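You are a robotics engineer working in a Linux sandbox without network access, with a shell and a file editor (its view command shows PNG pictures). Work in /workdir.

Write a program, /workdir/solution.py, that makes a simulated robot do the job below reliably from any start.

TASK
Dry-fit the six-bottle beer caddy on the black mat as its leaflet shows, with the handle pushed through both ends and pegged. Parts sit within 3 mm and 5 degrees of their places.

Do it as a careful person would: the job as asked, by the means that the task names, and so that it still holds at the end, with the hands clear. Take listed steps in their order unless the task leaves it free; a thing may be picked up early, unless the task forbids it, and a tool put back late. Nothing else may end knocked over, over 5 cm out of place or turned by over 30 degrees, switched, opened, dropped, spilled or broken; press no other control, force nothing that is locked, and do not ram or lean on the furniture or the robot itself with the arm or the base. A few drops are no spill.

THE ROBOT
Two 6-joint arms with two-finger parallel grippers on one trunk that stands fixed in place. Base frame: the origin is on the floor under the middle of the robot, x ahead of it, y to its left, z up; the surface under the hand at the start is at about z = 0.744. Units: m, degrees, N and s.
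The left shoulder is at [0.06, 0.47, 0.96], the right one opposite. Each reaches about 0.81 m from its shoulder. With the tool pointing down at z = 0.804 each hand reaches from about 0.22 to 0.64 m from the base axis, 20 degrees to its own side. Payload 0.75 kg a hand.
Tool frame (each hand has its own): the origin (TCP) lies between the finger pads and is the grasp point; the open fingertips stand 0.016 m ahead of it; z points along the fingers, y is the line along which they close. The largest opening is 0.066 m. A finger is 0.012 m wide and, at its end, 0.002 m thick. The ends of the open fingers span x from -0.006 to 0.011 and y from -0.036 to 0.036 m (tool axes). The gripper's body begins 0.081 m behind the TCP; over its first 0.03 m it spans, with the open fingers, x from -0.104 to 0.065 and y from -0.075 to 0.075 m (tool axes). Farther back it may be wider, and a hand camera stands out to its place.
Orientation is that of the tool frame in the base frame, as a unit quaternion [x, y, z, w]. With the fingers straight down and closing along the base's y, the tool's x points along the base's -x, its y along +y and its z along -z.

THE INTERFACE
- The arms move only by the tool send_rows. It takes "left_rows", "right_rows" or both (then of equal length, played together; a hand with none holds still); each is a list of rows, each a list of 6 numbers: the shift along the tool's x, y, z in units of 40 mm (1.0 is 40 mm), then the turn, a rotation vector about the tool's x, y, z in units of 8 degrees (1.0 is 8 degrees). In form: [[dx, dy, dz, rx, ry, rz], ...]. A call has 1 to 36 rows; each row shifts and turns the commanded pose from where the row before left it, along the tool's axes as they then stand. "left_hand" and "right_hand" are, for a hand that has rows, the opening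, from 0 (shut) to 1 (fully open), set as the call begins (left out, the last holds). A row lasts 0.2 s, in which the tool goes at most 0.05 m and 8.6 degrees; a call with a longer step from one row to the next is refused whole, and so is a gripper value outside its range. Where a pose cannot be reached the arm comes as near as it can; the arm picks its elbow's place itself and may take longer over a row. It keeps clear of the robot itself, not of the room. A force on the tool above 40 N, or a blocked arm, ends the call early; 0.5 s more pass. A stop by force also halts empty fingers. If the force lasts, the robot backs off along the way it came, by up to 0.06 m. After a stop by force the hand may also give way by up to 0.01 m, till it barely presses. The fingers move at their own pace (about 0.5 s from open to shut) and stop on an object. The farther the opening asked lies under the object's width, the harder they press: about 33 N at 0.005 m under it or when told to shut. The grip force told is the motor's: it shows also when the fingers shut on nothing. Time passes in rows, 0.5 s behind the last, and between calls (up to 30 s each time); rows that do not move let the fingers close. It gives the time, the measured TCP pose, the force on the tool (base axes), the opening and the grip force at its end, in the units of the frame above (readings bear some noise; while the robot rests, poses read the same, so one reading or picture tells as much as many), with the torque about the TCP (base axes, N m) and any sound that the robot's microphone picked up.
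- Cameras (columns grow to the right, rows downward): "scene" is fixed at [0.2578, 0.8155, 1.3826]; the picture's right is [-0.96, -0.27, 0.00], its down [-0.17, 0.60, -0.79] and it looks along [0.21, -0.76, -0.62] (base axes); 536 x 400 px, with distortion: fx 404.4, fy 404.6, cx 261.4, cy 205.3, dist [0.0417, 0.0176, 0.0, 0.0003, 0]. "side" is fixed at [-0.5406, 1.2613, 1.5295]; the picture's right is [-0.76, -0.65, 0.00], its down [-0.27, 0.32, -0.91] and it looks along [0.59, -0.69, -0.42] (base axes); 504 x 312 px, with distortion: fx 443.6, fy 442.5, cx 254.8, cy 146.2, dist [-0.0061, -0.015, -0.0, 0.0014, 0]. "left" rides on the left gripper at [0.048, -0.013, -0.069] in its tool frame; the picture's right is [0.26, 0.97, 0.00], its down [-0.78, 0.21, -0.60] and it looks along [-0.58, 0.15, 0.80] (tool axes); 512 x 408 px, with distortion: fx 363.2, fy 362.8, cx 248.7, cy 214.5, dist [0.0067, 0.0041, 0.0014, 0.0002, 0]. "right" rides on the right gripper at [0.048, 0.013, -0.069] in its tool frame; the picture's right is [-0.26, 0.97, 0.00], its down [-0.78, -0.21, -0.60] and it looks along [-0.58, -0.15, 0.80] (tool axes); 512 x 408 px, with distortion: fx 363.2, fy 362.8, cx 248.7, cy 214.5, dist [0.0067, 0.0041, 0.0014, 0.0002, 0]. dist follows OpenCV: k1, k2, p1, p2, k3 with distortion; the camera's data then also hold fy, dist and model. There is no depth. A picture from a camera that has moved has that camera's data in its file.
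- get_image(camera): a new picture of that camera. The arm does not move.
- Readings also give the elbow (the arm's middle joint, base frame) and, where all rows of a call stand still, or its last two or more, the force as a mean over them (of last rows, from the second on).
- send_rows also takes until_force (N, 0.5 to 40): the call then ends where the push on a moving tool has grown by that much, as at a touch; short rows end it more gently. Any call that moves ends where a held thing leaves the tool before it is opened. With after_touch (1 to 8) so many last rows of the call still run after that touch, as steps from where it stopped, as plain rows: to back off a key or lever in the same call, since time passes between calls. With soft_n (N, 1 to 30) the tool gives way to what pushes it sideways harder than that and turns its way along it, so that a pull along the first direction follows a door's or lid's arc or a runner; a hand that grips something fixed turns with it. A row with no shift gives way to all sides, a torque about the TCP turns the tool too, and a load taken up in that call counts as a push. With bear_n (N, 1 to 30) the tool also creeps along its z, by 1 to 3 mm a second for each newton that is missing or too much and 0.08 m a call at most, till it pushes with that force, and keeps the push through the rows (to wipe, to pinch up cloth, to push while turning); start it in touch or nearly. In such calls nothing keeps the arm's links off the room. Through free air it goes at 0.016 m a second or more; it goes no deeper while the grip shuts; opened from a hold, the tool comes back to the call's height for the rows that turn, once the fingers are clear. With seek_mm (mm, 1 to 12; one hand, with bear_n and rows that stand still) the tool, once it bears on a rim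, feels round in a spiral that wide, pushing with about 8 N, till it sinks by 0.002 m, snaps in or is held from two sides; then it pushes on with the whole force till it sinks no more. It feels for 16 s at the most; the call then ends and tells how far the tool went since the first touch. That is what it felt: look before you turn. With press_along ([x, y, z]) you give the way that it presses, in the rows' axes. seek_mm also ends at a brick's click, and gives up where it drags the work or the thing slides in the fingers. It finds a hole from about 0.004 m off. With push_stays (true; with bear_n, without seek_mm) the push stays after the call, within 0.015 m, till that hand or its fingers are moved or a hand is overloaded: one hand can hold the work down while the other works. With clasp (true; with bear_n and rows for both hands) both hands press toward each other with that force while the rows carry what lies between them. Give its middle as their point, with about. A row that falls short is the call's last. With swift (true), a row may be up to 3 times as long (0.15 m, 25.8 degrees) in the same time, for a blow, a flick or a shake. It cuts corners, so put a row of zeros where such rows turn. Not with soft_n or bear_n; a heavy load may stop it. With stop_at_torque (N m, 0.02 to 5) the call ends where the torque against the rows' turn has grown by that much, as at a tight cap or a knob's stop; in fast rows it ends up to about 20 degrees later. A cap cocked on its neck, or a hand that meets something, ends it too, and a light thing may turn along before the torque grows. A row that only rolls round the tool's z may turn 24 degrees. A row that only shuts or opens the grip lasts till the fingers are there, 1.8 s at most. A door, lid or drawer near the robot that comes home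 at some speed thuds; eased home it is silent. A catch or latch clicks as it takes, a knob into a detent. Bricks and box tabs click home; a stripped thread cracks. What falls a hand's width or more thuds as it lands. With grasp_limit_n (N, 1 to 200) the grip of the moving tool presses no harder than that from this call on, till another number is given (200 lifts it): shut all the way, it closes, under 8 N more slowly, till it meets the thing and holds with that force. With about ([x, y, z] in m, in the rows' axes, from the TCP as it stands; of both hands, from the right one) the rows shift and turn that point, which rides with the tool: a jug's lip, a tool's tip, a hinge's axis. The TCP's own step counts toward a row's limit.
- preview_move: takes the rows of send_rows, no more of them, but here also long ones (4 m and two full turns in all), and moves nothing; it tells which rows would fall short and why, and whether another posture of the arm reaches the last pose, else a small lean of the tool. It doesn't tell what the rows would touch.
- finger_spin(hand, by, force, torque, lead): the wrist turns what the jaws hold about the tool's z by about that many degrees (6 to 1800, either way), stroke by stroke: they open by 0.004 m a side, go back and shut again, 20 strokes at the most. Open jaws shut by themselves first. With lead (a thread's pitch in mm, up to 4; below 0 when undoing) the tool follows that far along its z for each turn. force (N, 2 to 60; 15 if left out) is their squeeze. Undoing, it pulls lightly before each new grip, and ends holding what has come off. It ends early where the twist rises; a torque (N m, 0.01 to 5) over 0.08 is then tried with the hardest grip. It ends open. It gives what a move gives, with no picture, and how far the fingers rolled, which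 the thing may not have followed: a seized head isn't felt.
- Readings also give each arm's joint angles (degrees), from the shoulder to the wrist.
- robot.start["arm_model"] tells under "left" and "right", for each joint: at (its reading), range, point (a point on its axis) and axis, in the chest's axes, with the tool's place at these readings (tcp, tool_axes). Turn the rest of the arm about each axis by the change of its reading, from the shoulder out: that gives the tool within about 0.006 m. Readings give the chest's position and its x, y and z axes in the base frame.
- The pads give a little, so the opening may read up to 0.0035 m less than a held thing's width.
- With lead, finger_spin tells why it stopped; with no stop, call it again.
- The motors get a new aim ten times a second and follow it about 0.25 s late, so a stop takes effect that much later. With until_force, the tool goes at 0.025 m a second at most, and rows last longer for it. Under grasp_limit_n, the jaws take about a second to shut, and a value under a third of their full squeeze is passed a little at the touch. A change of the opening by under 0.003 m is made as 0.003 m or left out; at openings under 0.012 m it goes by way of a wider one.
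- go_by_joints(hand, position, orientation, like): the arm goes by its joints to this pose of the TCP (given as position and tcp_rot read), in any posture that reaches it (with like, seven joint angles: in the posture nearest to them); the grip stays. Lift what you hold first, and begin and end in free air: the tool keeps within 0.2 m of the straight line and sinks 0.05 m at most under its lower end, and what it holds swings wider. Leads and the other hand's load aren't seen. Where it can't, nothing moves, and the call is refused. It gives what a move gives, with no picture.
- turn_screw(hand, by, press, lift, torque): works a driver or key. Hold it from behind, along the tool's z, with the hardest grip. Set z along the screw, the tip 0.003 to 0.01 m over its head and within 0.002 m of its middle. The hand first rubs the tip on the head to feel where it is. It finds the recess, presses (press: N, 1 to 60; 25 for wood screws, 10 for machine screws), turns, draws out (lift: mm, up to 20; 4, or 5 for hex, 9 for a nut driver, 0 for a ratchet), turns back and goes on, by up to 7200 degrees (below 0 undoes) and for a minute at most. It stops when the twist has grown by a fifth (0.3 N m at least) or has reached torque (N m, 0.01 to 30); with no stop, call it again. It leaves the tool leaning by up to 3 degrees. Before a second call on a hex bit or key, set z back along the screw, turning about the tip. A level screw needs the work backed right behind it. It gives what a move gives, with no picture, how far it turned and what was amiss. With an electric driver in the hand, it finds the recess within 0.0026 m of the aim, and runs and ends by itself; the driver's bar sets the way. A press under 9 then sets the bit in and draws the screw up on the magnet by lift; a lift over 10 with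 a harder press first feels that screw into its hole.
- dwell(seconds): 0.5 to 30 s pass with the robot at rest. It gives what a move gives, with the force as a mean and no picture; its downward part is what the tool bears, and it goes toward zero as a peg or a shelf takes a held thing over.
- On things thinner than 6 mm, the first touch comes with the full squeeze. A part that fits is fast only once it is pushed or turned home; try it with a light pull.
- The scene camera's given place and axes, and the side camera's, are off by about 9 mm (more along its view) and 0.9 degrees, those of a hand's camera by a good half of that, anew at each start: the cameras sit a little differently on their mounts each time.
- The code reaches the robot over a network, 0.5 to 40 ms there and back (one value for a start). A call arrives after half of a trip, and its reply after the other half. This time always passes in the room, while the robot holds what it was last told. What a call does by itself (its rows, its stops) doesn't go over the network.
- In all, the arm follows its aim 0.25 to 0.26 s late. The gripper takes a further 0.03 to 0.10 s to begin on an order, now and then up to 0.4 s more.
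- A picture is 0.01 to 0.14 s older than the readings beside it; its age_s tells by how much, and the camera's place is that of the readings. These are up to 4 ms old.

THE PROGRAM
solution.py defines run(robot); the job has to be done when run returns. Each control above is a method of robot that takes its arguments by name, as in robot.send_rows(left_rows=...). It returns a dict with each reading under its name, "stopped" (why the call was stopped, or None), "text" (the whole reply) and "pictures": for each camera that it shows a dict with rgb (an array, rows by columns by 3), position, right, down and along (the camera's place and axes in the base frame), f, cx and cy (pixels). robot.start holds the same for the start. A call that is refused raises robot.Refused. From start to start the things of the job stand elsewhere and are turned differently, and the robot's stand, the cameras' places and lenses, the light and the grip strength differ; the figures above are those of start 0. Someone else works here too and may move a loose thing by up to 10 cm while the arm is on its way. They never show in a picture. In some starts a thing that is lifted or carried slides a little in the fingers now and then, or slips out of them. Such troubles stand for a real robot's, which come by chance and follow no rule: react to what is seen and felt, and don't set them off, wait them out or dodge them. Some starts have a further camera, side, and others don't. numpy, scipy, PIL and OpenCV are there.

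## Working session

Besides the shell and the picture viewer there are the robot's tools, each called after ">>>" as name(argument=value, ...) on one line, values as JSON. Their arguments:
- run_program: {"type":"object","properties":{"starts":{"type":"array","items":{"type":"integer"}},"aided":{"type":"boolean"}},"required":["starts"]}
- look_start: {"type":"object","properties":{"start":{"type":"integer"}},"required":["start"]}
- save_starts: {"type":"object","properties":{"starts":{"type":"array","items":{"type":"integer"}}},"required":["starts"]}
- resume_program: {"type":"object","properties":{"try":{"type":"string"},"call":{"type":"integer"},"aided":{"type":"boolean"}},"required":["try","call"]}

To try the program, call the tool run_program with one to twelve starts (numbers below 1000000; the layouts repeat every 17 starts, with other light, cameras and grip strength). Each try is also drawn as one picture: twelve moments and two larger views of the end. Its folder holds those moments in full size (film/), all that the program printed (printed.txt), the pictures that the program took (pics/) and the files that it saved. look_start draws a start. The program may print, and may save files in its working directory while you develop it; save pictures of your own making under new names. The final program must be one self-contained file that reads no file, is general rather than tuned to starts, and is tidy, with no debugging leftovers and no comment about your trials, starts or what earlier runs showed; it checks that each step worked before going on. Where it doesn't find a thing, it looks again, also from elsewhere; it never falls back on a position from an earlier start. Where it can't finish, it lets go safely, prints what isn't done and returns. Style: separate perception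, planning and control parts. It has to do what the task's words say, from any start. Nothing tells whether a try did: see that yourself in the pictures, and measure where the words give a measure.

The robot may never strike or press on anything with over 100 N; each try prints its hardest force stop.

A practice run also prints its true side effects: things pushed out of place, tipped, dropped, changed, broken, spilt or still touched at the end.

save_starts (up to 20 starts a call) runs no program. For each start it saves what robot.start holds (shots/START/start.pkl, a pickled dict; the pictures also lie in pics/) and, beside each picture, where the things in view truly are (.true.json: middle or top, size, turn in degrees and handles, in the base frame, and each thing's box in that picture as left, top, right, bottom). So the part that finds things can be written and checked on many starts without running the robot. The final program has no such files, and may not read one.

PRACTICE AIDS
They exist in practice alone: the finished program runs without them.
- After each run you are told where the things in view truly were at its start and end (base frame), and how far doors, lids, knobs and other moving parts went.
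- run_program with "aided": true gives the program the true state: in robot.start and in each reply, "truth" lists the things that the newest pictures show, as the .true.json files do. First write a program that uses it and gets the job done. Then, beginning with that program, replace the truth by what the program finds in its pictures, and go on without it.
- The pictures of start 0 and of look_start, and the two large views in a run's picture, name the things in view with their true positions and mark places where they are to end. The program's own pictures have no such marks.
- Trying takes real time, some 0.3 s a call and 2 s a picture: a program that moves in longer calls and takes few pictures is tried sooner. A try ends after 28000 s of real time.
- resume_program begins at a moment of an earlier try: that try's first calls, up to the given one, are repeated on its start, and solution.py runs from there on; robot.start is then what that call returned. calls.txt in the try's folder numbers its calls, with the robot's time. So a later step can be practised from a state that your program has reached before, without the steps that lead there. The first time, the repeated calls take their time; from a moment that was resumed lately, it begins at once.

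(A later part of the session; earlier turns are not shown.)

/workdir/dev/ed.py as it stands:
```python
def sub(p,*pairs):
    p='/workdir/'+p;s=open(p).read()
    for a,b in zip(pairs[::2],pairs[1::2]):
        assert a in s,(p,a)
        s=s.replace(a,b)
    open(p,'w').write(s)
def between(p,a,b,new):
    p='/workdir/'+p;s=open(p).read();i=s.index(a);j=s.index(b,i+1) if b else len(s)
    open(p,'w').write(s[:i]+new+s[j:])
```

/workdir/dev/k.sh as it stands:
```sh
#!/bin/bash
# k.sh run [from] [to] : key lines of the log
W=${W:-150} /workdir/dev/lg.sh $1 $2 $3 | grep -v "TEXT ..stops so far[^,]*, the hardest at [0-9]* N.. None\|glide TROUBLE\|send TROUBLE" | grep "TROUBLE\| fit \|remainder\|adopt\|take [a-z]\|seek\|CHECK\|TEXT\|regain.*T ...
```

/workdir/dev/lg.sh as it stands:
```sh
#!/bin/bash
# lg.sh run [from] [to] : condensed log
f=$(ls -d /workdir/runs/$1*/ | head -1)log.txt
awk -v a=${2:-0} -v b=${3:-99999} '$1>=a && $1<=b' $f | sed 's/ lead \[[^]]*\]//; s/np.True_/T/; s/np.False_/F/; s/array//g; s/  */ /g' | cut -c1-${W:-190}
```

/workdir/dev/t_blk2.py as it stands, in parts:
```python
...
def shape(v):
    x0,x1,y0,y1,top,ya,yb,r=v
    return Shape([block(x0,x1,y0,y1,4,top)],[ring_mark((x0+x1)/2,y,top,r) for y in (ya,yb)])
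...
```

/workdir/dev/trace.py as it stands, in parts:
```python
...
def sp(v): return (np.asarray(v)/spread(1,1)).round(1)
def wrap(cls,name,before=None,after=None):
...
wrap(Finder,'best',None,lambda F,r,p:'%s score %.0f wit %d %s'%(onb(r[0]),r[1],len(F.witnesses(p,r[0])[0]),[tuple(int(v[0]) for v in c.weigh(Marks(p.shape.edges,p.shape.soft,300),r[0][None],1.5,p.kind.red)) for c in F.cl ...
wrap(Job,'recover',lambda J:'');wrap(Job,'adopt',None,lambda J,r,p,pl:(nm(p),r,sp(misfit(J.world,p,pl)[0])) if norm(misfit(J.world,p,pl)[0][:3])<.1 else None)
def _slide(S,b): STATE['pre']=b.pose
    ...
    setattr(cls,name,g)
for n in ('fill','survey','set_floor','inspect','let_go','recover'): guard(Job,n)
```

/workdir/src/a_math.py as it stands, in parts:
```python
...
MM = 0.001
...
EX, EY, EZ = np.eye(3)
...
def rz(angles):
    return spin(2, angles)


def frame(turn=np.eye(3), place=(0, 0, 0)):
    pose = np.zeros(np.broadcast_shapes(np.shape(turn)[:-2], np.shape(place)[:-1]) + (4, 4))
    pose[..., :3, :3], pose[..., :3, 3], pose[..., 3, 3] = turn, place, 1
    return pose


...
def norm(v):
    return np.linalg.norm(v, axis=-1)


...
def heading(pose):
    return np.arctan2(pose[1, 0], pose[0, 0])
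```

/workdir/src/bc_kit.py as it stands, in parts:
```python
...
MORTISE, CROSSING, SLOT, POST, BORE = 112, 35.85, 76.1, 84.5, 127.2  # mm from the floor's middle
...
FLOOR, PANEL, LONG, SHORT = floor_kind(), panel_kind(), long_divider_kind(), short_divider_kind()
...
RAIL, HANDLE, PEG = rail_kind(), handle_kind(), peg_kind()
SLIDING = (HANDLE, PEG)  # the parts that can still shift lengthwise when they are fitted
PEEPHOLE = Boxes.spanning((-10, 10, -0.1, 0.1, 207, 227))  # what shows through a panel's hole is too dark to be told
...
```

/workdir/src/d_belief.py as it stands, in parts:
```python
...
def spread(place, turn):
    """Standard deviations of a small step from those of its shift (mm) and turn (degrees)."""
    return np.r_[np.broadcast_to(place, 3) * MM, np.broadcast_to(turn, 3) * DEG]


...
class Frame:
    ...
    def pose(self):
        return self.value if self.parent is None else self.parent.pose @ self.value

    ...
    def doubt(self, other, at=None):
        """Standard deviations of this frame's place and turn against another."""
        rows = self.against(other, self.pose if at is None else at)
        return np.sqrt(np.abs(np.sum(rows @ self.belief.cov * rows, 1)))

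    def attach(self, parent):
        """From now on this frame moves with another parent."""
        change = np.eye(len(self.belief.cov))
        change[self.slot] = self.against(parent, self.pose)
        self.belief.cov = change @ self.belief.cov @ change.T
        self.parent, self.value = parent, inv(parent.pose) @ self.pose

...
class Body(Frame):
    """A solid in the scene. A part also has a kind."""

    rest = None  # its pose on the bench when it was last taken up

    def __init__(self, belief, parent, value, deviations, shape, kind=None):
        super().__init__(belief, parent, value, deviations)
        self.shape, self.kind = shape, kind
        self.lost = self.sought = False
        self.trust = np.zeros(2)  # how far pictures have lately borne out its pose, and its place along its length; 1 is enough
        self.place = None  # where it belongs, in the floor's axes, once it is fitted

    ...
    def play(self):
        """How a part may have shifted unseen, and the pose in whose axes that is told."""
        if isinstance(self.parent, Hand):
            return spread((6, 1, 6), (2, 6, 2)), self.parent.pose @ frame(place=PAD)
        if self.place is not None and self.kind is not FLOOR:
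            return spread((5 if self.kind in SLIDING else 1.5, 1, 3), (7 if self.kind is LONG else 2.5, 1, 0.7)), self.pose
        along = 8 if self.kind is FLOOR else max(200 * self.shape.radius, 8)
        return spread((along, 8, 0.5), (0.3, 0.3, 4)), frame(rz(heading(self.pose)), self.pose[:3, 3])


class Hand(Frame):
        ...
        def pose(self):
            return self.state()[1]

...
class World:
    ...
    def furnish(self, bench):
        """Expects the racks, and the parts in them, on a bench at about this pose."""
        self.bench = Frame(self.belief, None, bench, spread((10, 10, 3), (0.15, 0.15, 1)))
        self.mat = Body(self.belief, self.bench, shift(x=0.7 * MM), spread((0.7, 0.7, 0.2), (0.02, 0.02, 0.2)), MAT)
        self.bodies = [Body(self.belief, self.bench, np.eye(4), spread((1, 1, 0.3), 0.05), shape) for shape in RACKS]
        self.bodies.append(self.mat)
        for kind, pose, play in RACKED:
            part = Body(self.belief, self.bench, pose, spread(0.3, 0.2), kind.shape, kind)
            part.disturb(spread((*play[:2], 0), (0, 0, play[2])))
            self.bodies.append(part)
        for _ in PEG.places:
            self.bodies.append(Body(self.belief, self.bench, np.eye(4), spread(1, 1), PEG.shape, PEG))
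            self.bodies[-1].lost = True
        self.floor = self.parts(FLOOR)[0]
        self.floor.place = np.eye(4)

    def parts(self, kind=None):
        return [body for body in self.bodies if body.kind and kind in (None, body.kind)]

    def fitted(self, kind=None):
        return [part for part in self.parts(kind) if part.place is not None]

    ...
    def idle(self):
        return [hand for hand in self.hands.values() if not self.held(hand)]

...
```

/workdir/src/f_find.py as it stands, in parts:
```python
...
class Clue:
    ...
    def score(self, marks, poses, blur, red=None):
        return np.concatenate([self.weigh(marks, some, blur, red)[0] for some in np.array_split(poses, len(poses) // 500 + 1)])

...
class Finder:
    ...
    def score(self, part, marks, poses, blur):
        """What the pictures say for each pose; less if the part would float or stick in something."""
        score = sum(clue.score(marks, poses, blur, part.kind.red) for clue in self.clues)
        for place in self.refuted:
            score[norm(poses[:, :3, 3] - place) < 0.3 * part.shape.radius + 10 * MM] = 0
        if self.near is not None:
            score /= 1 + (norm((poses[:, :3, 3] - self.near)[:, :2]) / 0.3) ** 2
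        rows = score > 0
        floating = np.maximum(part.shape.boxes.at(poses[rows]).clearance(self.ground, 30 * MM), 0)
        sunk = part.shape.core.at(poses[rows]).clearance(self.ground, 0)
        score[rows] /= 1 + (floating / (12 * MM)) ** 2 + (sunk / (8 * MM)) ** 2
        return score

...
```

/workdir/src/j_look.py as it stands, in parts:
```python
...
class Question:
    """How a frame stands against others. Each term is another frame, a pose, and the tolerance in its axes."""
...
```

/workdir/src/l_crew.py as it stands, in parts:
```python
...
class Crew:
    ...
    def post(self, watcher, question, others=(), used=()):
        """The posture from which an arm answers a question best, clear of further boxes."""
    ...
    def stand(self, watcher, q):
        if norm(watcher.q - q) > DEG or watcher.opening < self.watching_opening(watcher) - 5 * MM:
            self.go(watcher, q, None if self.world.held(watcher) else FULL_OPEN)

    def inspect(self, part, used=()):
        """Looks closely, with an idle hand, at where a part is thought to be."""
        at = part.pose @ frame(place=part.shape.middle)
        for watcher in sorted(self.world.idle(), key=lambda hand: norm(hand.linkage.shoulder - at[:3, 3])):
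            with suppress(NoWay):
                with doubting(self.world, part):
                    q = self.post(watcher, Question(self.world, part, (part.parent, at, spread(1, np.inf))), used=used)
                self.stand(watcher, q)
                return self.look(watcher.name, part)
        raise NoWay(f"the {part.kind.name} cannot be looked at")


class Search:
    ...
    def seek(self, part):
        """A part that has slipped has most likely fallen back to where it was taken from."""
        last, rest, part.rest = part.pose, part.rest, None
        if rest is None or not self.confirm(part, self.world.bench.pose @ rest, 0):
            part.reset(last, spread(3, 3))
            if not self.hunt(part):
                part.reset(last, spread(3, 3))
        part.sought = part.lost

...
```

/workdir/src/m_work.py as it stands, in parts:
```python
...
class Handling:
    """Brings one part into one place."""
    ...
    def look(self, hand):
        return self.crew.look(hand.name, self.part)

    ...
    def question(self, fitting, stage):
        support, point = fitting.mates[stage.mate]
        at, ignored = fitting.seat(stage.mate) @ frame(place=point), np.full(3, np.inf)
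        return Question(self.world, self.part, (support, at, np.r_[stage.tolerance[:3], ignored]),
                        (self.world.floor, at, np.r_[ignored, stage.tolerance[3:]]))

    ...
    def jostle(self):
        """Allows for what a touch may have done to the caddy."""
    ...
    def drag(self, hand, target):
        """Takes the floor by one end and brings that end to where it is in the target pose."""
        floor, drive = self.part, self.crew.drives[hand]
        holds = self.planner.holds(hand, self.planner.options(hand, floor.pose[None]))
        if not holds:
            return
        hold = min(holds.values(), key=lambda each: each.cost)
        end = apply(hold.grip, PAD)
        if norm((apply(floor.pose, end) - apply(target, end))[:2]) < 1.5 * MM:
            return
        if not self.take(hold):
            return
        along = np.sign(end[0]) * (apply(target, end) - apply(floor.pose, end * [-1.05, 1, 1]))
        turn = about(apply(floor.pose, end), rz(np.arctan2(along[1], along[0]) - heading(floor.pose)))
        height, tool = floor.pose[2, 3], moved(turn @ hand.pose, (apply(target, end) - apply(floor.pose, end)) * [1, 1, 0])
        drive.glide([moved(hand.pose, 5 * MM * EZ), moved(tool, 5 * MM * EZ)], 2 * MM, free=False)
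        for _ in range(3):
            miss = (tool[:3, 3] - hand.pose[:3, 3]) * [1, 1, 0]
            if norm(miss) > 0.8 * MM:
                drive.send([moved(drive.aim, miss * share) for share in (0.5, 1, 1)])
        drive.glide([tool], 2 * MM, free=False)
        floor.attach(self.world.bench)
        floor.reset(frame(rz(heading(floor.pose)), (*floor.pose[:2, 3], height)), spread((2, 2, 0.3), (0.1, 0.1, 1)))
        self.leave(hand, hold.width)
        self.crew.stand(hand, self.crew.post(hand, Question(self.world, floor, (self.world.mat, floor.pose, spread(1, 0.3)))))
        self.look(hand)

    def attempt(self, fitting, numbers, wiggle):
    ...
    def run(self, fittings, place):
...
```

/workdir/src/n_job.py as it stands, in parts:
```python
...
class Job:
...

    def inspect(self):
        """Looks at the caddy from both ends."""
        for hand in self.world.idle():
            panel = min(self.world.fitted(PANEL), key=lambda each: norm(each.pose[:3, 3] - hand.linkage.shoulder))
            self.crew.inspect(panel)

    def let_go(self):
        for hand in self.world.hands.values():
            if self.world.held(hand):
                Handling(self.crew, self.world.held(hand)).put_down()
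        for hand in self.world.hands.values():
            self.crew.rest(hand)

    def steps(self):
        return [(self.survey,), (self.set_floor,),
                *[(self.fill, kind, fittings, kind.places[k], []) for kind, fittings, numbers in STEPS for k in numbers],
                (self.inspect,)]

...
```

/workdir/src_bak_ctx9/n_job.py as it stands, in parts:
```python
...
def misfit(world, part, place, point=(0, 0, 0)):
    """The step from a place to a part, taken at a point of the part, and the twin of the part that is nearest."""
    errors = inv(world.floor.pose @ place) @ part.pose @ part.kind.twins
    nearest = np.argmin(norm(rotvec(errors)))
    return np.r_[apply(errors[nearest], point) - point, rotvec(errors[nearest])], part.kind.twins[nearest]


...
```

```bash
cd /workdir && cat src/k_drive.py src/j_look.py; for r in runs/033_start1{05,07,08,10,06} runs/035_start1{12,14,17,18,19}; do echo $r; grep "END \(handle\|peg\|end_panel\|floor\)" $r/log.txt | cut -c12-; done
```

```text
# ---------------------------------------------------------------- control: moving the soft arms

class Lead:
    """How far each joint's command has to run ahead of the joint, learnt as the arm moves.

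    Its terms: friction against the joint's way, sag under the arm's weight and under the load, a bias, and a local rest."""

    LOCAL = np.array([0.05, 0.15, 0.15, 0.12, 0.12, 0.1]) * DEG
    NOISE = np.array([0.06, 0.12, 0.15, 0.08, 0.15, 0.08]) * DEG

    def __init__(self, linkage):
        self.linkage = linkage
        self.value = np.array([[0.15, 0, 0, 0], [0.81, -0.1, -0.25, -0.27], [0.4, -0.05, -0.3, -0.09],
                               [0.13, -0.69, -1.5, 0], [0.12, -0.25, -1, -0.1], [0.1, 0, -1.5, 0]]) * DEG
        doubt = np.array([[0.07, 0, 0, 0.08], [0.2, 0.04, 0.15, 0.2], [0.15, 0.06, 0.2, 0.2],
                          [0.07, 0.3, 1, 0.15], [0.07, 0.25, 0.7, 0.15], [0.07, 0, 1, 0.15]]) * DEG
        self.value = np.c_[self.value, np.zeros(6)]
        self.cov = np.array([np.diag(np.square(row)) for row in np.c_[doubt, self.LOCAL]])
        self.way, self.q = np.zeros(6), np.zeros(6)
        self.load = (0.0, np.zeros(3))  # its weight, and its centre in the tool's axes

    def kept(self, q):
        return np.exp(-norm(q - self.q) / 0.7)

    def terms(self, q, way):
        centre = apply(self.linkage.tool(q), self.load[1])
        load = -self.load[0] * np.r_[EZ, np.cross(centre, EZ)] @ self.linkage.screws(q)
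        return np.c_[way, self.linkage.loads(q), load, np.ones(6), np.full(6, self.kept(q))]

    def at(self, q, way):
        return np.sum(self.terms(q, way) * self.value, 1)

    def learn(self, q, way, lead, joints):
        kept, self.q = self.kept(q), q
        self.value[:, -1] *= kept
        self.cov[:, -1] *= kept
        self.cov[:, :, -1] *= kept
        self.cov[:, -1, -1] += (1 - kept ** 2) * self.LOCAL ** 2
        for j, terms in zip(np.flatnonzero(joints), self.terms(q, way)[joints]):
            gain = self.cov[j] @ terms / (terms @ self.cov[j] @ terms + self.NOISE[j] ** 2)
            self.value[j] += gain * np.clip(lead[j] - terms @ self.value[j], -0.7 * DEG, 0.7 * DEG)
            self.cov[j] -= np.outer(gain, terms @ self.cov[j])

    def insist(self, lags):
        """Joints that have stuck get more lead."""
        self.value[:, -1] += np.clip(0.7 * lags, -0.3 * DEG, 0.3 * DEG)


class Drive:
    """Moves one arm so that its tool truly gets to where it is sent."""

    def __init__(self, robot, world, hand):
        self.robot, self.world, self.hand, self.linkage = robot, world, hand, hand.linkage
        self.lead = Lead(hand.linkage)
        self.aim = self.linkage.tool(hand.parent.read)
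        self.shut = False
        self.drift = np.inf  # how many calls ago the commanded pose was set outright

    def sync(self):
        """Sets the commanded pose outright, since rows only tell changes to it."""
        read = self.hand.parent.read
        if np.isinf(self.drift):
            self.lead.way = np.zeros(6)
            self.aim = self.linkage.tool(read + self.lead.at(read, self.lead.way))
        with suppress(self.robot.Refused):
            reply = self.robot.go_by_joints(hand=self.hand.name, position=self.aim[:3, 3].tolist(),
                                            orientation=Rotation.from_matrix(self.aim[:3, :3]).as_quat().tolist(),
                                            like=np.insert(read / DEG, 2, 0).tolist())
            self.world.follow(reply)
            self.drift = np.inf if reply["stopped"] else 0

    def send(self, aims, opening=None, **options):
        """Plays rows through commanded poses."""
        rows = []
        for aim in aims:
            step = gap(self.aim, aim)
            count = int(max(norm(step[:3]) / 0.049, norm(step[3:]) / (8.5 * DEG))) + 1
            for k in range(count):
                pose = blend(self.aim, aim, 1 / (count - k))
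                rows.append((gap(self.aim, pose) / spread(40, 8)).tolist())
                self.aim = pose
        if opening is not None:
            self.shut = opening == 0
            options[self.hand.name + "_hand"] = float(np.clip(opening / FULL_OPEN, 0, 1))
        for first in range(0, len(rows), 36):
            reply = self.robot.send_rows(**{self.hand.name + "_rows": rows[first:first + 36]}, **options)
            self.world.follow(reply)
            self.drift += 1
            if reply["stopped"]:
                self.drift = np.inf
                self.sync()
            for hand in self.world.hands.values():
                part = self.world.held(hand)
                if part and hand.opening < EMPTY:
                    self.world.lose(part)
                    raise Trouble(f"the {part.kind.name} slipped out of the {hand.name} hand")
            if reply["stopped"]:
                raise Trouble(f"the {self.hand.name} arm was stopped: {reply['stopped']}")

    def play(self, path, opening=None, free=True):
        """Leads the joints through true angles, one set for each row."""
        part = self.world.held(self.hand)
        self.lead.load = (part.kind.weight, apply(part.value, part.kind.centre)) if part and part.kind is not FLOOR else (0.0, np.zeros(3))
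        begin = last = self.hand.parent.read
        command, way, aims = self.linkage.joints(self.aim), self.lead.way, []
        travelled = np.zeros(6)
        for q in path:
            read = self.hand.reading_for(q)
            moving = np.abs(read - last) > np.where(np.sign(read - last) == way, 0.02, 0.06) * DEG
            turned = moving & (np.sign(read - last) != way)
            travelled = np.where(turned, 0, travelled) + np.abs(read - last) * moving
            way, last = np.where(moving, np.sign(read - last), way), np.where(moving, read, last)
            command = np.where(moving, read + self.lead.at(read, way), command)
            aims.append(self.linkage.tool(command))
        self.lead.way = way
        self.send(aims, opening)
        read = self.hand.parent.read
        if free and np.isfinite(self.drift):
            asked, stuck = travelled > 0.04 * DEG, np.abs(read - begin) < 0.04 * DEG
            self.lead.learn(read, way, command - read, asked & ~stuck)
            self.lead.insist(np.where(asked & stuck, last - read, 0))

    def travel(self, space, corners, opening=None):
        """Goes through free air along a route."""
        if np.isinf(self.drift) or (self.drift > (30 if space.load else 5) and space.clearance(self.hand.q) >= 0.6 * space.SAFE):
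            self.sync()
        self.play(space.paced(corners), opening)

    def glide(self, poses, pace=8 * MM, opening=None, free=True):
        """Goes in straight lines through tool poses, by so much in each row."""
        line, last = [], self.hand.pose
        for pose in poses:
            step = gap(last, pose)
            count = int(max(norm(step[:3]), norm(step[3:]) * 0.2) / pace) + 1
            line += [blend(last, pose, (k + 1) / count) for k in range(count)]
            last = pose
        self.play(self.linkage.joints(np.array(line + line[-1:])), opening, free)

    def settle(self, pose, at, tolerance, tries=4):
        """Trims the tool to a pose, within a tolerance at the pose 'at'. Shoulder and elbow turn back only if they must."""
        for left in range(tries, -1, -1):
            miss = gap(np.eye(4), inv(at) @ pose @ inv(self.hand.pose) @ at) / tolerance
            if norm((miss * tolerance)[:3]) > (14 if left else 9) * MM:
                self.drift = np.inf
                raise Trouble(f"the {self.hand.name} hand is not where it was sent")
            if np.abs(miss).max() < 1 or not left:
                return
            rows = adjoint(inv(at)) @ self.linkage.screws(self.hand.q) / tolerance[:, None]
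            choices = []
            for stiff in ((), (1,), (2,), (1, 2)):
                ease = np.where(np.isin(np.arange(6), stiff), 1e-4, 0.7) * DEG
                step = np.linalg.solve(rows.T @ rows + np.diag(ease ** -2), rows.T @ miss)
                back = (step * self.lead.way < -0.01 * DEG)[1:3]
                choices.append((np.abs(rows @ step - miss).max() + 0.6 * back.sum(), step))
            self.play([self.linkage.joints(self.hand.pose) + min(choices, key=lambda choice: choice[0])[1]] * 2)

    def grip(self, opening):
        self.send([self.aim], opening)

    def clasp(self, squeeze):
        self.send([self.aim], 0, grasp_limit_n=squeeze)
        if squeeze < FULL_SQUEEZE:  # the fingers shut more slowly
            self.send([self.aim] * 5)


# ---------------------------------------------------------------- planning: where to look from

class Question:
    """How a frame stands against others. Each term is another frame, a pose, and the tolerance in its axes."""

    def __init__(self, world, frame_, *terms):
        self.world, self.frame, self.terms = world, frame_, terms
        self.point = terms[0][1][:3, 3]
        roots = [each.root for each in (frame_, *[term[0] for term in terms]) if isinstance(each, Body)]
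        self.bodies = [body for body in world.present() if body.root in roots and norm(body.pose[:3, 3] - self.point) < 0.35]

    def doubt(self, cov=None):
        """What is open of the answer, as a share of the tolerance."""
        rows = np.vstack([self.frame.against(other, at) / tolerance[:, None] for other, at, tolerance in self.terms])
        variances = np.sum(rows @ (self.world.belief.cov if cov is None else cov) * rows, 1)
        return np.sum(variances ** 2) ** 0.25


@contextmanager
def supposing(world, hand, q):
    """Lets the world be, for a while, as if the arm stood at these joint angles."""
    saved, read = world.belief.save(), hand.parent.read
    hand.move(hand.reading_for(q))
    try:
        yield
    finally:
        world.belief.restore(saved)
        hand.parent.read = read


@contextmanager
def doubting(world, part):
    """Lets the world be, for a while, as if a part were only roughly known."""
    saved, lost, part.lost = world.belief.save(), part.lost, False
    part.disturb(spread(4, 4))
    try:
        yield
    finally:
        world.belief.restore(saved)
        part.lost = lost


class Lookout:
    """Finds the posture from which a hand's camera tells the most."""

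    def __init__(self, world, hand, used=()):
        """used: places of cameras whose lines of sight are to be avoided."""
        self.world, self.hand, self.camera, self.used = world, hand, world.cameras[hand.name], used
        self.rng = np.random.default_rng()

    def eyes(self, point, ranges, number=8000):
        """Camera poses all around a point that look at it."""
        sights = unit(self.rng.normal(size=(number, 3)))
        sights[:, 2] = 0.1 - np.abs(sights[:, 2])
        along = unit(sights + self.rng.normal(0, 0.12, (number, 3)))
        right = unit(np.cross(along, self.rng.normal(size=(number, 3))))
        return frame(np.stack([right, np.cross(along, right), along], 2), point - sights * self.rng.uniform(*ranges, (number, 1)))

    def postures(self, space, eyes, point, count):
        """Free postures for some of the camera poses, rather those that are near the point and have it in plain sight."""
        q = self.hand.linkage.joints(eyes @ inv(self.camera.value))
        fresh = np.all([unit(eyes[:, :3, 3] - point) @ unit(place - point) < np.cos(28 * DEG) for place in self.used], 0)
        rows = np.flatnonzero((self.hand.linkage.leeway(q) > 4 * DEG) & fresh)[:1200]
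        rows = rows[space.clearance(q[rows]) >= 0.8 * space.SAFE]
        screens = Boxes.join([Space.arm_of(self.world.other(self.hand), margin=0), *[body.boxes for body in self.world.present()]])
        places = eyes[rows, :3, 3]
        ends = point + 0.02 * unit(places - point)
        hidden = [screens.entry(place, end[None])[0] < 1 for place, end in zip(places[:300], ends)]
        costs = (space.length(self.hand.q, q[rows]) * 0.5 + 4 * norm(places - point) + self.rng.exponential(0.4, len(rows)))[:300]
        return q[rows[np.argsort(costs + 0.7 * np.array(hidden))[:count]]]

    def promise(self, question):
        """The doubt that a picture from the present posture would leave."""
        sighting = Sighting(self.world, self.hand.name, self.world.pictures[self.hand.name])
        seen = sighting.stretches(question.bodies, spacing=24, margin=15)
        if len(seen) < 3:
            return question.doubt()
        return question.doubt(self.world.belief.narrowed(seen.rows, sighting.worth(seen, 0.7)))

    def best(self, space, question):
        """The best posture for a question, and the doubt that it leaves."""
        may_stay = space.clearance(self.hand.q) >= 0.6 * space.SAFE and not self.used
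        found = [(np.log(self.promise(question)), self.hand.q)] if may_stay else []
        eyes = self.eyes(question.point, (0.13, 0.38))
        for count in (20, 12):
            for q in self.postures(space, eyes, question.point, count):
                effort = 0.1 + 0.15 * space.length(self.hand.q, q)
                with supposing(self.world, self.hand, q):
                    found.append((np.log(self.promise(question)) + effort, q))
            if not found:
                raise NoWay("there is no place to look from")
            found.sort(key=lambda each: each[0])
            steps = self.rng.normal(size=(150, 6)) * spread(25, 8)
            eyes = self.hand.linkage.tool(found[0][1]) @ self.camera.value @ frame(Rotation.from_rotvec(steps[:, 3:]).as_matrix(), steps[:, :3])
        return found[0][1], np.exp(found[0][0])

    def widest(self, space, unseen):
        """The posture that shows the most of what has not been seen yet, and how much that is."""
        found = [(0, self.hand.q)]
        for point in self.rng.choice(unseen.points, 6, p=unseen.odds / unseen.odds.sum()):
            for q in self.postures(space, self.eyes(point, (0.25, 0.42), 1500), point, 5):
                shown = unseen.shown(self.world.pictures[self.hand.name], self.hand.linkage.tool(q) @ self.camera.value, self.hand, q)
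                found.append((unseen.odds @ shown / (1 + 0.3 * space.length(self.hand.q, q)), q))
        return max(found, key=lambda each: each[0])


class Unseen:
    """The spots of the bench where a lost part may still be."""

    def __init__(self, world, last):
        self.world = world
        x, y = grid(np.arange(-0.3, 0.17, 0.03), np.arange(-0.43, 0.6, 0.03))
        above = apply(world.bench.pose, np.c_[x, y, np.full(len(x), 0.4)])
        self.things = Boxes.join([TABLE.at(world.bench.pose), *[body.boxes for body in world.present()]])
        drops = np.array([min(self.things.entry(point, point[None] - 0.5 * EZ)[0], 0.8) for point in above])
        self.points = above - np.outer(0.5 * drops - 10 * MM, EZ)
        self.odds = 1 + 8 * np.exp(-0.5 * (norm((self.points - last)[:, :2]) / 0.1) ** 2)

    def shown(self, picture, eye, hand, q):
        """Which spots a hand's camera has in plain sight."""
        points = local(eye, self.points)
        screens = Boxes.join([self.things, *[FINGERS[side].boxes.at(hand.linkage.tool(q) @ shift(y=side * FULL_OPEN / 2)) for side in FINGERS]])
        near = picture.inside(picture.project(points), 15) & (points[:, 2] > 0.05) & (norm(points) < 0.55)
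        near[near] = np.isinf(screens.entry(eye[:3, 3], self.points[near]))
        return near

    def strike(self, sighting):
        if sighting.name in HANDS:
            eye, hand = self.world.bench.pose @ sighting.eye, self.world.hands[sighting.name]
            q = hand.linkage.joints(eye @ inv(sighting.camera.value))
            self.odds[self.shown(sighting.picture, eye, hand, q)] *= 0.15
runs/033_start105
END floor0 [ 0.5  0.1  0.8  0.3  0.  -3.4] trust [3. 3.]
END end_panel0 [ 0.4 -0.   0.1 -0.   0.1  0.1] trust [3. 3.]
END end_panel1 [-0.4  0.2  0.5 -0.1  0.1 -0. ] trust [3. 3.]
END handle0 [-0.4  0.4 -0.2 -1.4  0.   0.3] trust [3. 3.]
END peg0 [-0.9  0.8 -0.3  0.2  0.1  0. ] trust [3. 3.]
END peg1 [-0.3 -0.8  0.5  0.4 -0.1 -0. ] trust [3. 3.]
runs/033_start107
END floor0 [ 0.7 -1.9 -0.1  0.3  0.  -3.6] trust [3. 3.]
END end_panel0 [ 0.   0.1  0.   0.1  0.1 -0. ] trust [3. 3.]
END end_panel1 [-0.2  0.3  0.6 -0.   0.1  0.1] trust [3. 3.]
END handle0 [-0.4  0.7  0.1 -1.3  0.1  0.1] trust [3. 3.]
END peg0 [ 2.8  0.4 -0.5  1.  -0.1  0. ] trust [3. 3.]
END peg1 [-0.3  0.4  0.6 -0.5 -2.  -0.1] trust [3.   1.56]
runs/033_start108
END floor0 [-0.5 -1.7  0.6  0.3 -0.  -3.8] trust [3. 3.]
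END end_panel0 [0.1 0.1 0.2 0.1 0.2 0. ] trust [3. 3.]
END end_panel1 [-0.3  0.3  0.1 -0.1  0.2  0. ] trust [3. 3.]
END handle0 [-2.2  1.8 -0.8 -2.4 -0.1  0.1] trust [3.   2.72]
END peg0 [-0.7  1.7  0.1  0.  -0.  -0. ] trust [3. 3.]
END peg1 [-1.4  1.  -0.5  1.8 -0.9 -0. ] trust [3. 3.]
runs/033_start110
END floor0 [ 0.2 -0.1  0.6  0.4  0.1 -4. ] trust [3. 3.]
END end_panel0 [-0.3  0.2  0.   0.1  0.1  0. ] trust [3. 3.]
END end_panel1 [ 0.3 -0.  -0.1 -0.1  0.  -0. ] trust [3. 3.]
END handle0 [-0.6  0.6 -0.1 -0.7 -0.  -0.1] trust [3. 3.]
END peg0 [-0.5  0.2  0.1  0.8  0.3 -0. ] trust [3. 3.]
END peg1 [ 0.4  1.3 -0.1  2.   0.2  0. ] trust [2.98 3.  ]
runs/033_start106
END floor0 [-2.   4.5  0.6  0.3 -0.1 -1.1] trust [3. 3.]
END end_panel0 [-0.9  0.2 -0.6  0.3  0.3  0.1] trust [3. 3.]
END end_panel1 [-0.1  0.2  0.4  0.2  0.2  0.1] trust [3. 3.]
END handle0 [ 0.6  0.8 -0.4 -1.7  0.3  0. ] trust [3.   2.99]
END peg0 [-0.7  0.9 -0.7  0.9  0.6 -0. ] trust [0.5 0.5]
END peg1 [ 0.4  0.5  0.4 -0.1  0.   0. ] trust [3. 3.]
runs/035_start112
END floor0 [-0.2 -0.   0.4  0.3  0.1 -3.3] trust [3. 3.]
END end_panel0 [-0.2 -0.   0.4  0.2 -0.   0.2] trust [3. 3.]
END end_panel1 [ 0.   0.3  0.9 -0.1 -0.1 -0. ] trust [3. 3.]
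END handle0 [-1.1  0.3 -0.1 -0.9  0.1  0. ] trust [3. 3.]
END peg0 [-0.  -0.1  0.3 -2.   0.2 -0. ] trust [3. 3.]
END peg1 [-1.1 -1.   0.1  0.2 -0.2 -0. ] trust [3. 3.]
runs/035_start114
END floor0 [-0.8 -1.2  0.3  0.2  0.  -3.7] trust [3. 3.]
END end_panel0 [-0.3  0.1  0.1  0.1  0.1  0.1] trust [3. 3.]
END end_panel1 [-0.1 -0.1  0.4 -0.5 -0.1  0.1] trust [3. 3.]
END handle0 [-1.4  0.2  0.3  0.2  0.1  0.2] trust [3. 3.]
END peg0 [-1.6 -0.3  0.3  0.7 -0.3  0. ] trust [3. 3.]
END peg1 [-0.7 -0.4  0.1 -0.3 -0.  -0. ] trust [2.2 3. ]
runs/035_start117
END floor0 [ 0.2 -1.7  0.3  0.3  0.2 -3.8] trust [3. 3.]
END end_panel0 [-0.4 -0.2  0.4  0.   0.1  0. ] trust [3. 3.]
END end_panel1 [-0.  -0.1  0.8 -0.1  0.1 -0.1] trust [3. 3.]
END handle0 [ 1.8  0.6  0.4  0.7 -0.  -0.1] trust [3. 3.]
END peg0 [3.1 0.1 0.1 1.3 0.1 0. ] trust [1.97 2.95]
END peg1 [ 1.7  1.3  0.3 -0.1 -2.9 -0. ] trust [3. 3.]
runs/035_start118
END floor0 [ 0.4 -0.9  0.4  0.2  0.1 -3.2] trust [3. 3.]
END end_panel0 [0.  0.1 0.3 0.1 0.  0. ] trust [3. 3.]
END end_panel1 [-0.2  0.   0.6 -0.1  0.  -0.2] trust [3. 3.]
END handle0 [-0.9  0.3 -0.1  0.5 -0.1  0.1] trust [3.   2.68]
END peg0 [-0.6  1.1 -1.  -5.4  0.1  0. ] trust [1.81 3.  ]
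END peg1 [-0.9  0.4  0.3  0.1 -0.   0. ] trust [3. 3.]
runs/035_start119
END floor0 [ 0.8 -1.2  0.5  0.3  0.1 -3.8] trust [3. 3.]
END end_panel0 [-0.3 -0.1  0.6  0.1  0.1 -0.1] trust [3. 3.]
END end_panel1 [-0.3  0.3  0.4 -0.1  0.  -0. ] trust [3. 3.]
END handle0 [-1.9 -0.   0.1 -0.5  0.   0.1] trust [3. 3.]
END peg0 [-1.4 -0.6  0.2 -2.4  0.3 -0. ] trust [3. 3.]
END peg1 [-1.4 -0.9  0.7 -1.5 -0.  -0. ] trust [2.22 2.97]
```

```bash
cd /workdir && cp -r src src_bak_ctx13 && python3 - <<'E'
exec(open('dev/ed.py').read())
sub('src/bc_kit.py',
"SLIDING = (HANDLE, PEG)","BOARDS = (PANEL, LONG, SHORT)  # the parts that stand on edge in their racks, and can lean there\nSLIDING = (HANDLE, PEG)")
sub('src/d_belief.py',
"    rest = None  # its pose on the bench when it was last taken up","    rest = None  # its pose on the bench in its rack, or when it was last taken up",
"""        along = 8 if self.kind is FLOOR else max(200 * self.shape.radius, 8)
        return spread((along, 8, 0.5), (0.3, 0.3, 4)), frame(rz(heading(self.pose)), self.pose[:3, 3])
""","""        along, lean = 8 if self.kind is FLOOR else max(200 * self.shape.radius, 8), 3 if self.kind in BOARDS else 0.3
        return spread((along, 8, 0.5), (lean, 0.3, 4)), frame(rz(heading(self.pose)), self.pose[:3, 3])
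""",
"""            self.bodies.append(part)
""","""            part.rest = pose if kind in BOARDS else None
            self.bodies.append(part)
""")
sub('src/f_find.py',
"""        if self.near is not None:
""","""        if part.kind in BOARDS:  # they do not come to stand on their heads
            score[poses[:, 2, 2] < -0.5] = 0
        if self.near is not None:
""")
sub('src/l_crew.py',
"""    def inspect(self, part, used=()):
""","""    def ask(self, watcher, question):
        self.stand(watcher, self.post(watcher, question))
        self.look(watcher.name, question.frame)

    def inspect(self, part, used=()):
""",
'''"""A part that has slipped has most likely fallen back to where it was taken from."""''',
'''"""A part that has slipped has most likely fallen back to where it rested."""''')
sub('src/m_work.py',
"""        self.crew.stand(hand, self.crew.post(hand, Question(self.world, floor, (self.world.mat, floor.pose, spread(1, 0.3)))))
        self.look(hand)
""","""        self.crew.ask(hand, Question(self.world, floor, (self.world.mat, floor.pose, spread(1, 0.3))))
""")
between('src/n_job.py',"    def inspect(self):","    def let_go(self):",'''    def inspect(self, handle):
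        """Looks at the caddy from both ends, and tells how far the handle lies from the middle."""
        Handling(self.crew, handle).jostle()
        for hand in self.world.idle():
            ends = handle.pose @ frame(place=np.outer([1, -1], MORTISE * MM * EX))
            end = min(ends, key=lambda each: norm(each[:3, 3] - hand.linkage.shoulder))
            self.crew.ask(hand, Question(self.world, handle, (self.world.floor, end, spread((0.3, 1, 1), np.inf))))
        return abs(misfit(self.world, handle, *HANDLE.places)[0][0])

    def centre(self):
        """The pegs leave the handle some play; it is set in the middle of that."""
        handle = self.world.parts(HANDLE)[0]
        for again in (True, True, False):
            if handle.place is None:
                Handling(self.crew, handle).run(handle_fittings, *HANDLE.places)
            if self.inspect(handle) < 1.3 * MM or not again:
                return
            handle.attach(self.world.bench)
            handle.place = None

''')
sub('src/n_job.py',"                (self.inspect,)]","                (self.centre,)]")
sub('dev/trace.py',"'inspect','let_go'","'centre','let_go'",
"wrap(Job,'recover',lambda J:'')","wrap(Job,'inspect',None,lambda J,r,h:'CHECK handle off %.1f doubt %s pegs %s'%(r/MM,sp(h.doubt(J.world.floor)),[sp(misfit(J.world,p,p.place)[0])[0] for p in J.world.fitted(PEG)]));wrap(Job,'recover',lambda J:'')")
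E
echo "dict(run='035_start117', call=723)" > dev/cfg; python3 build.py dev/trace.py dev/ex6.py
```

```text
3505 lines
```

>>> resume_program(try="035_start117", call=723)

```text
start 117: the program ran to its end; ended at 1314 s after 30 calls; force stops 0; side effects: none; picture: runs/036_start117/film.png
truly, at the start (base frame, m): caddy floor middle [0.552, -0.002, 0.751], turned -90.0 degrees; end panel middle [0.505, -0.332, 0.874], turned 0.0 degrees; pale slat middle [0.475, 0.446, 0.748], turned 17.0 degrees; red slat middle [0.419, 0.226, 0.763], turned 0.0 degrees; pale slat middle [0.419, 0.311, 0.763], turned 0.0 degrees; top rail middle [0.35, -0.002, 0.757], turned -90.0 degrees; short divider middle [0.505, -0.207, 0.781], turned 0.0 degrees; handle peg middle [0.34, 0.15, 0.766], turned -91.0 degrees; end panel middle [0.505, -0.396, 0.874], turned 0.0 degrees; pale slat middle [0.419, 0.353, 0.763], turned 0.0 degrees; red slat middle [0.419, 0.185, 0.763], turned 0.0 degrees; pale slat middle [0.419, 0.269, 0.763], turned 0.0 degrees; top rail middle [0.412, -0.002, 0.757], turned -90.0 degrees; short divider middle [0.505, -0.267, 0.781], turned 0.0 degrees; handle peg middle [0.665, 0.269, 0.766], turned 9.0 degrees; long divider middle [0.335, -0.293, 0.786], turned -90.0 degrees
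truly, at the end (base frame, m): caddy floor middle [0.551, -0.002, 0.751], turned -94.0 degrees; end panel middle [0.543, -0.114, 0.872], turned -4.0 degrees; pale slat middle [0.475, 0.003, 0.837], turned 86.0 degrees; red slat middle [0.475, 0.003, 0.811], turned 86.0 degrees; pale slat middle [0.475, 0.003, 0.785], turned 86.0 degrees; top rail middle [0.467, 0.004, 0.856], turned -94.0 degrees; short divider middle [0.549, -0.038, 0.795], turned -4.0 degrees; handle peg middle [0.542, -0.129, 0.984], turned -91.0 degrees; end panel middle [0.559, 0.11, 0.872], turned 176.0 degrees; pale slat middle [0.627, -0.007, 0.837], turned 86.0 degrees; red slat middle [0.627, -0.007, 0.811], turned 86.0 degrees; pale slat middle [0.627, -0.008, 0.785], turned 86.0 degrees; top rail middle [0.636, -0.008, 0.856], turned -94.0 degrees; short divider middle [0.554, 0.033, 0.795], turned -4.0 degrees; handle peg middle [0.559, 0.125, 0.985], turned 59.0 degrees; long divider middle [0.551, -0.002, 0.792], turned 86.0 degrees
The caddy is assembled.
calls 753 wait 18 total 501
```

```bash
cd /workdir && W=220 dev/lg.sh 036_start117 | cut -c1-200
```

```text
 723 474 CHECKPOINT 18 centre 723
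 723 475 best -> left promise 1.02
 724 476 look -> left floor0 186/0.61 end_panel1 1060/0.53 long_divider0 175/0.54 short_divider0 301/0.58 short_divider1 166/0.58 red_slat0 145/0.50 red_slat1 204/0.40 pale_slat0 106/0.44 pale_slat1 1
 724 476 best -> right promise 0.90
 725 477 travel -> 2 corners q[ 49. 37. 49. -10. 53. -143.] right err [1.3 2.3 1.5] 0.7 F [-2. -2. 3.] w 66.0
 726 477 look -> right floor0 122/0.10! end_panel1 1014/0.56 long_divider0 343/0.42 short_divider0 107/0.69 short_divider1 352/0.51 red_slat0 420/0.37 red_slat1 342/0.34 pale_slat0 173/0.18! pale_slat
 726 477 inspect -> CHECK handle off 1.9 doubt [0.2 0.2 0.3 0.4 0.1 0.1] pegs [np.float64(3.1), np.float64(1.8)]
 726 478 plan -> [('left', 2.7)]
 726 478 take handle0 left c[-78. 0. -0.] tilt 91 head 11 q[ 56. 47. 73. -103. 71. -147.] cost 2.7
 728 479 travel -> 2 corners q[ 20. -22. 108. 0. 80. 20.] right err [1.6 0.5 2.4] 0.6 F [10. 4. 4.] w 66.0
 730 481 travel -> 4 corners q[ 65. 43. 82. -99. 79. -144.] left err [ 0.9 0.7 -2. ] 0.4 F [-5. 12. 3.] w 66.0
 731 482 look -> left end_panel1 820/0.59 long_divider0 156/0.64 red_slat0 177/0.84 pale_slat0 80/0.69 pale_slat2 272/0.71 top_rail0 457/0.65 handle0 238/0.76
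 732 482 glide -> left err [-0. 0.9 1.2] 0.4 F [-8. 11. 3.] w 46.0
 733 483 regain -> ('handle0', False)
 733 483 look -> left end_panel1 1044/0.56 pale_slat2 103/0.68 top_rail0 358/0.66 handle0 343/0.30! peg1 66/0.52
 734 483 glide -> left err [-1.2 -0.9 -0.3] 0.1 F [-10. 11. 4.] w 46.0
 734 483 settle [-0.6 -0.3 1.3 -0. -0.1 -0.1]
 735 484 settle -> [-0.6 -0.4 0.8 -0. -0.1 -0.1]
 737 485 take -> [ 0.7 0. -0.8 0. 0.1 0. ]
 737 485 plan -> [('left', 2.7)]
 737 485 fit handle0 fitting 0.0 left c[-77. -1. -0.] tilt 90 head 11 q[ 56. 46. 74. -102. 70. -148.] cost 2.7
 738 486 glide -> left err [ 0.5 -0. -1.2] 0.3 F [ 10. -16. -7.] w 17.9
 738 486 line_up 
 738 487 best -> right promise 0.58
 739 488 travel -> 2 corners q[ 50. 6. 100. -32. 43. 16.] right err [ 0.9 1.1 -2.1] 0.5 F [-10. -9. -1.] w 66.0
 740 490 look -> right end_panel0 771/0.59 end_panel1 145/0.60 long_divider0 310/0.57 short_divider0 253/0.61 short_divider1 281/0.56 red_slat0 214/0.60 pale_slat0 69/0.70 pale_slat1 81/0.80 pale_slat
 741 490 glide -> left err [-0.2 0.1 0.4] 0.2 F [ 6. -8. -6.] w 17.9
 742 491 regain -> ('peg0', True)
 742 491 look -> right end_panel0 753/0.61 end_panel1 149/0.60 long_divider0 311/0.52 short_divider0 254/0.61 short_divider1 292/0.55 red_slat0 214/0.59 pale_slat0 70/0.69 pale_slat1 81/0.71 pale_slat
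 742 491 settle [-0.2 0. -0.2 0.8 0. 0. ]
 742 491 settle -> [-0.2 0. -0.2 0.8 0. 0. ]
 742 491 line_up -> doubt 1.31
 742 491 stroke 
 743 492 glide -> left err [ 0.2 -0.2 -0.2] 0.2 F [-1. 2. 3.] w 17.9
 744 493 look -> right end_panel0 755/0.61 end_panel1 145/0.63 long_divider0 317/0.51 short_divider0 268/0.65 short_divider1 304/0.55 red_slat0 215/0.61 pale_slat0 70/0.64 pale_slat1 81/0.77 pale_slat
 744 493 remainder -> 0.2 of 2.5 astray 0.9 off [ 0.2 0.6 -0.3 -0.8 0.1 0. ]
 744 493 stroke -> True
 745 494 grip -> left F [ 1. -2. 3.] w 46.0
 746 494 glide -> left err [ 0.4 -0.9 -1.3] 0.3 F [ 8. -14. -7.] w 46.0
 747 495 look -> right end_panel0 751/0.60 end_panel1 279/0.58 long_divider0 318/0.54 short_divider0 269/0.62 short_divider1 305/0.50 red_slat0 207/0.67 pale_slat0 70/0.60 pale_slat1 81/0.72 pale_slat
 747 495 fit -> (([ 0.3, -0.1, 0.3, -1.7, 0. , -0.2]), 'floor', ([-0. , -2.5, 0.3, 0.3, 0.2, -4. ]))
 747 496 best -> left promise 1.39
 749 497 travel -> 3 corners q[ 54. 20. 114. -116. 54. -15.] left err [-0.6 0.1 -0.4] 0.4 F [ 7. -10. -7.] w 65.8
 750 498 look -> left floor0 573/0.58 end_panel1 1197/0.59 long_divider0 469/0.57 short_divider0 351/0.51 short_divider1 331/0.62 red_slat0 268/0.63 red_slat1 60/0.41 pale_slat0 201/0.60 pale_slat2 30
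 750 498 best -> right promise 0.88
 751 499 look -> right end_panel0 757/0.60 end_panel1 321/0.54 long_divider0 336/0.57 short_divider0 273/0.63 short_divider1 317/0.56 red_slat0 208/0.64 pale_slat0 70/0.63 pale_slat1 82/0.74 pale_slat
 751 499 inspect -> CHECK handle off 0.3 doubt [0.2 0.4 0.2 0.8 0.1 0.2] pegs [np.float64(0.4), np.float64(0.2)]
 752 500 travel -> 2 corners q[ 20. -22. 108. 0. 80. 20.] left err [-1. 0.1 2.5] 0.4 F [ 0. -2. -6.] w 65.8
 753 501 travel -> 2 corners q[ 20. -22. 108. 0. 80. 20.] right err [ 0.2 -0.1 2.5] 0.7 F [9. 5. 4.] w 66.0
 753 501 END floor0 [ 0.8 -2.8 0.3 0.3 0.2 -4. ] trust [3. 3.]
 753 501 END end_panel0 [-1.1 0.1 0.9 0.1 0.4 -0. ] trust [3. 3.]
 753 501 END end_panel1 [-0.1 0.1 0.6 -0.1 0.2 -0.1] trust [3. 3.]
 753 501 END long_divider0 [-0.5 0.5 -0.2 -0.2 0.1 0.1] trust [3. 3.]
 753 501 END short_divider0 [-0.2 -0.3 0.1 -0.5 0.1 0. ] trust [3. 2.87]
 753 501 END short_divider1 [ 0.1 -0.2 0.2 -0.4 0.2 0.4] trust [3. 3.]
 753 501 END red_slat0 [-0.3 0.4 0.7 0.2 0.3 0.1] trust [3. 3.]
 753 501 END red_slat1 [-0.2 0.2 1.1 1.6 0.1 0. ] trust [3. 3.]
 753 501 END pale_slat0 [ 0.1 0.5 0.2 -1.1 0.1 -0. ] trust [3. 3.]
 753 501 END pale_slat1 [-0.2 0.1 1.6 -0.5 -0.1 -0.2] trust [3. 3.]
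 753 501 END pale_slat2 [ 0. 0.2 0.5 2.5 0.2 -0.1] trust [3. 3.]
 753 501 END pale_slat3 [-0.7 0.1 0.5 -2.6 -0.1 -0.2] trust [3. 3.]
 753 501 END top_rail0 [-0.5 0.7 0.1 -0.5 0. -0. ] trust [3. 3.]
 753 501 END top_rail1 [-0.6 0.4 0.6 -1.2 -0.1 -0.1] trust [3. 3.]
 753 501 END handle0 [-0.3 0.7 -0.2 -2.6 -0.1 -0.5] trust [3. 3.]
 753 501 END peg0 [ 0.4 -2.2 1. -0.6 -0.2 0.2] trust [3. 3.]
 753 501 END peg1 [ 0.2 0.6 0.4 -0.8 -2.4 0.1] trust [3. 3.]
```

```bash
cd /workdir && W=170 dev/k.sh 035_start112 | awk '/CHECKPOINT 10/,/CHECKPOINT 11/' | head -80
```

```text
369 CHECKPOINT 10 red slat 369
369 take red_slat1 left c[0. 0. 7.] tilt 22 head 179 q[ 29. 45. 78. 10. 77. -156.] cost 0.0
376 fit red_slat1 f0.0 left c[-2. -0. 7.] tilt 23 head -93 q[ 43. 58. 43. 19. 66. -57.] cost 3.1
377 TEXT ['left hand out of reach, approached as far as the arm can: row 13 (row 13: the arm is stretched; short by 0.012 m and 2.0 degrees)'] None
390 line_up TROUBLE the red slat or the caddy is not seen where it should be
391 TEXT ['left hand out of reach, approached as far as the arm can: row 1 (row 1: the arm is stretched; short by 0.036 m and 7.0 degrees)'] None
392 fit TROUBLE the red slat or the caddy is not seen where it should be
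393 fit red_slat1 f0.0 left c[ 7. -0. 5.] tilt 24 head -93 q[ 43. 58. 43. 20. 65. -58.] cost 3.0
394 TEXT ['left hand out of reach, approached as far as the arm can: row 3 (row 3: joint 5 at its end (1 is at the shoulder); short by 0.037 m and 7.0 degrees)'] Non
405 line_up TROUBLE the red slat or the caddy is not seen where it should be
406 TEXT ['left hand out of reach, approached as far as the arm can: row 1 (row 1: joint 5 at its end (1 is at the shoulder); short by 0.039 m and 8.0 degrees)'] Non
407 fit TROUBLE the red slat or the caddy is not seen where it should be
408 fit red_slat1 f0.0 left c[ 1. -0. 7.] tilt 23 head -92 q[ 43. 57. 45. 19. 65. -57.] cost 2.8
409 TEXT ['left hand out of reach, approached as far as the arm can: row 2 (row 2: joint 5 at its end (1 is at the shoulder); short by 0.009 m and 2.0 degrees)'] Non
412 regain -> ('top_rail0', True)
424 line_up TROUBLE the red slat or the caddy is not seen where it should be
425 TEXT ['left hand out of reach, approached as far as the arm can: row 1 (row 1: joint 5 at its end (1 is at the shoulder); short by 0.04 m and 8.0 degrees)'] None
426 fit TROUBLE the red slat or the caddy is not seen where it should be
427 fit red_slat1 f0.0 left c[-0. -0. 7.] tilt 23 head -91 q[ 43. 56. 45. 19. 64. -58.] cost 2.6
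428 TEXT ['left hand out of reach, approached as far as the arm can: row 3 (row 3: joint 5 at its end (1 is at the shoulder); short by 0.029 m and 6.0 degrees)'] Non
440 line_up TROUBLE the red slat or the caddy is not seen where it should be
441 TEXT ['left hand out of reach, approached as far as the arm can: row 1 (row 1: joint 5 at its end (1 is at the shoulder); short by 0.038 m and 7.0 degrees)'] Non
442 fit TROUBLE the red slat or the caddy is not seen where it should be
443 fit red_slat1 f0.0 left c[ 1. -0. 7.] tilt 23 head -92 q[ 43. 57. 44. 19. 65. -58.] cost 2.8
444 TEXT ['left hand out of reach, approached as far as the arm can: row 4 (row 4: joint 5 at its end (1 is at the shoulder); short by 0.017 m and 3.0 degrees)'] Non
453 line_up TROUBLE the red slat or the caddy is not seen where it should be
454 TEXT ['left hand out of reach, approached as far as the arm can: row 1 (row 1: joint 5 at its end (1 is at the shoulder); short by 0.038 m and 7.0 degrees)'] Non
455 fit TROUBLE the red slat or the caddy is not seen where it should be
456 fit red_slat1 f0.0 left c[ 0. -0. 7.] tilt 22 head -91 q[ 43. 56. 45. 18. 64. -58.] cost 2.6
457 TEXT ['left hand out of reach, approached as far as the arm can: row 5 (row 5: joint 5 at its end (1 is at the shoulder); short by 0.022 m and 4.0 degrees)'] Non
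465 line_up TROUBLE the red slat or the caddy is not seen where it should be
466 TEXT ['left hand out of reach, approached as far as the arm can: row 1 (row 1: joint 5 at its end (1 is at the shoulder); short by 0.045 m and 8.0 degrees)'] Non
467 fit TROUBLE the red slat or the caddy is not seen where it should be
469 take red_slat1 right c[-55. -0. -7.] tilt 78 head 57 q[ 68. 45. 11. -14. 47. 172.] cost 4.1
469 approach TROUBLE the goal is not free
469 take TROUBLE the goal is not free
470 TEXT ['left hand out of reach, approached as far as the arm can: row 3 (row 3: the arm is stretched; short by 0.009 m and 2.0 degrees)'] None
470 take red_slat1 right c[-55. -0. -7.] tilt 72 head 37 q[ 80. 42. 11. -44. 68. -165.] cost 4.1
470 approach TROUBLE the goal is not free
470 take TROUBLE the goal is not free
471 TEXT ['left hand out of reach, approached as far as the arm can: row 1 (row 1: the arm is stretched; short by 0.048 m and 6.0 degrees)'] None
471 take red_slat1 right c[-55. -0. -7.] tilt 71 head 37 q[ 80. 42. 11. -44. 69. -165.] cost 4.1
471 approach TROUBLE the goal is not free
471 take TROUBLE the goal is not free
472 TEXT ['left hand out of reach, approached as far as the arm can: row 1 (row 1: the arm is stretched; short by 0.043 m and 5.0 degrees)'] None
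474 TEXT ['left hand out of reach, approached as far as the arm can: row 1 (row 1: the arm is stretched; short by 0.041 m and 7.0 degrees)'] None
478 TEXT ['heard: thud'] None
482 seek red_slat1
488 seek -> (False, '[348. 95. 768.] x[ 0.26 0.97 -0.01] z[-0.97 0.26 0.02]')
488 take red_slat1 left c[95. 0. 0.] tilt 8 head -113 q[ 38. 31. 104. 11. 44. 104.] cost 3.6
497 take red_slat1 right c[ 0. 0. -7.] tilt 61 head 89 q[ 51. -6. 104. 54. 42. 10.] cost 2.2
505 fit red_slat1 f0.0 right c[ 0. 0. -7.] tilt 22 head 84 q[ 44. 54. 49. 17. 60. -48.] cost 2.1
513 rem 1.6 a 3.1 off [ 0.3 2.1 1.4 0.1 0.1 -0.5]
517 rem 1.4 a 2.5 off [ 1.7 1.3 1.4 -0.3 0.1 -0.2]
520 fit -> (([-0.3, 0.4, -0. , 0.4, -0.1, 0.2]), 'floor', ([-0.3, 0.1, 0.4, 0.2, 0.1, -3.5]))
520 adopt -> ('red_slat1', T, ([-0.3, 0.4, -0. , 0.4, -0.1, 0.2]))
520 CHECKPOINT 11 pale slat 520
```

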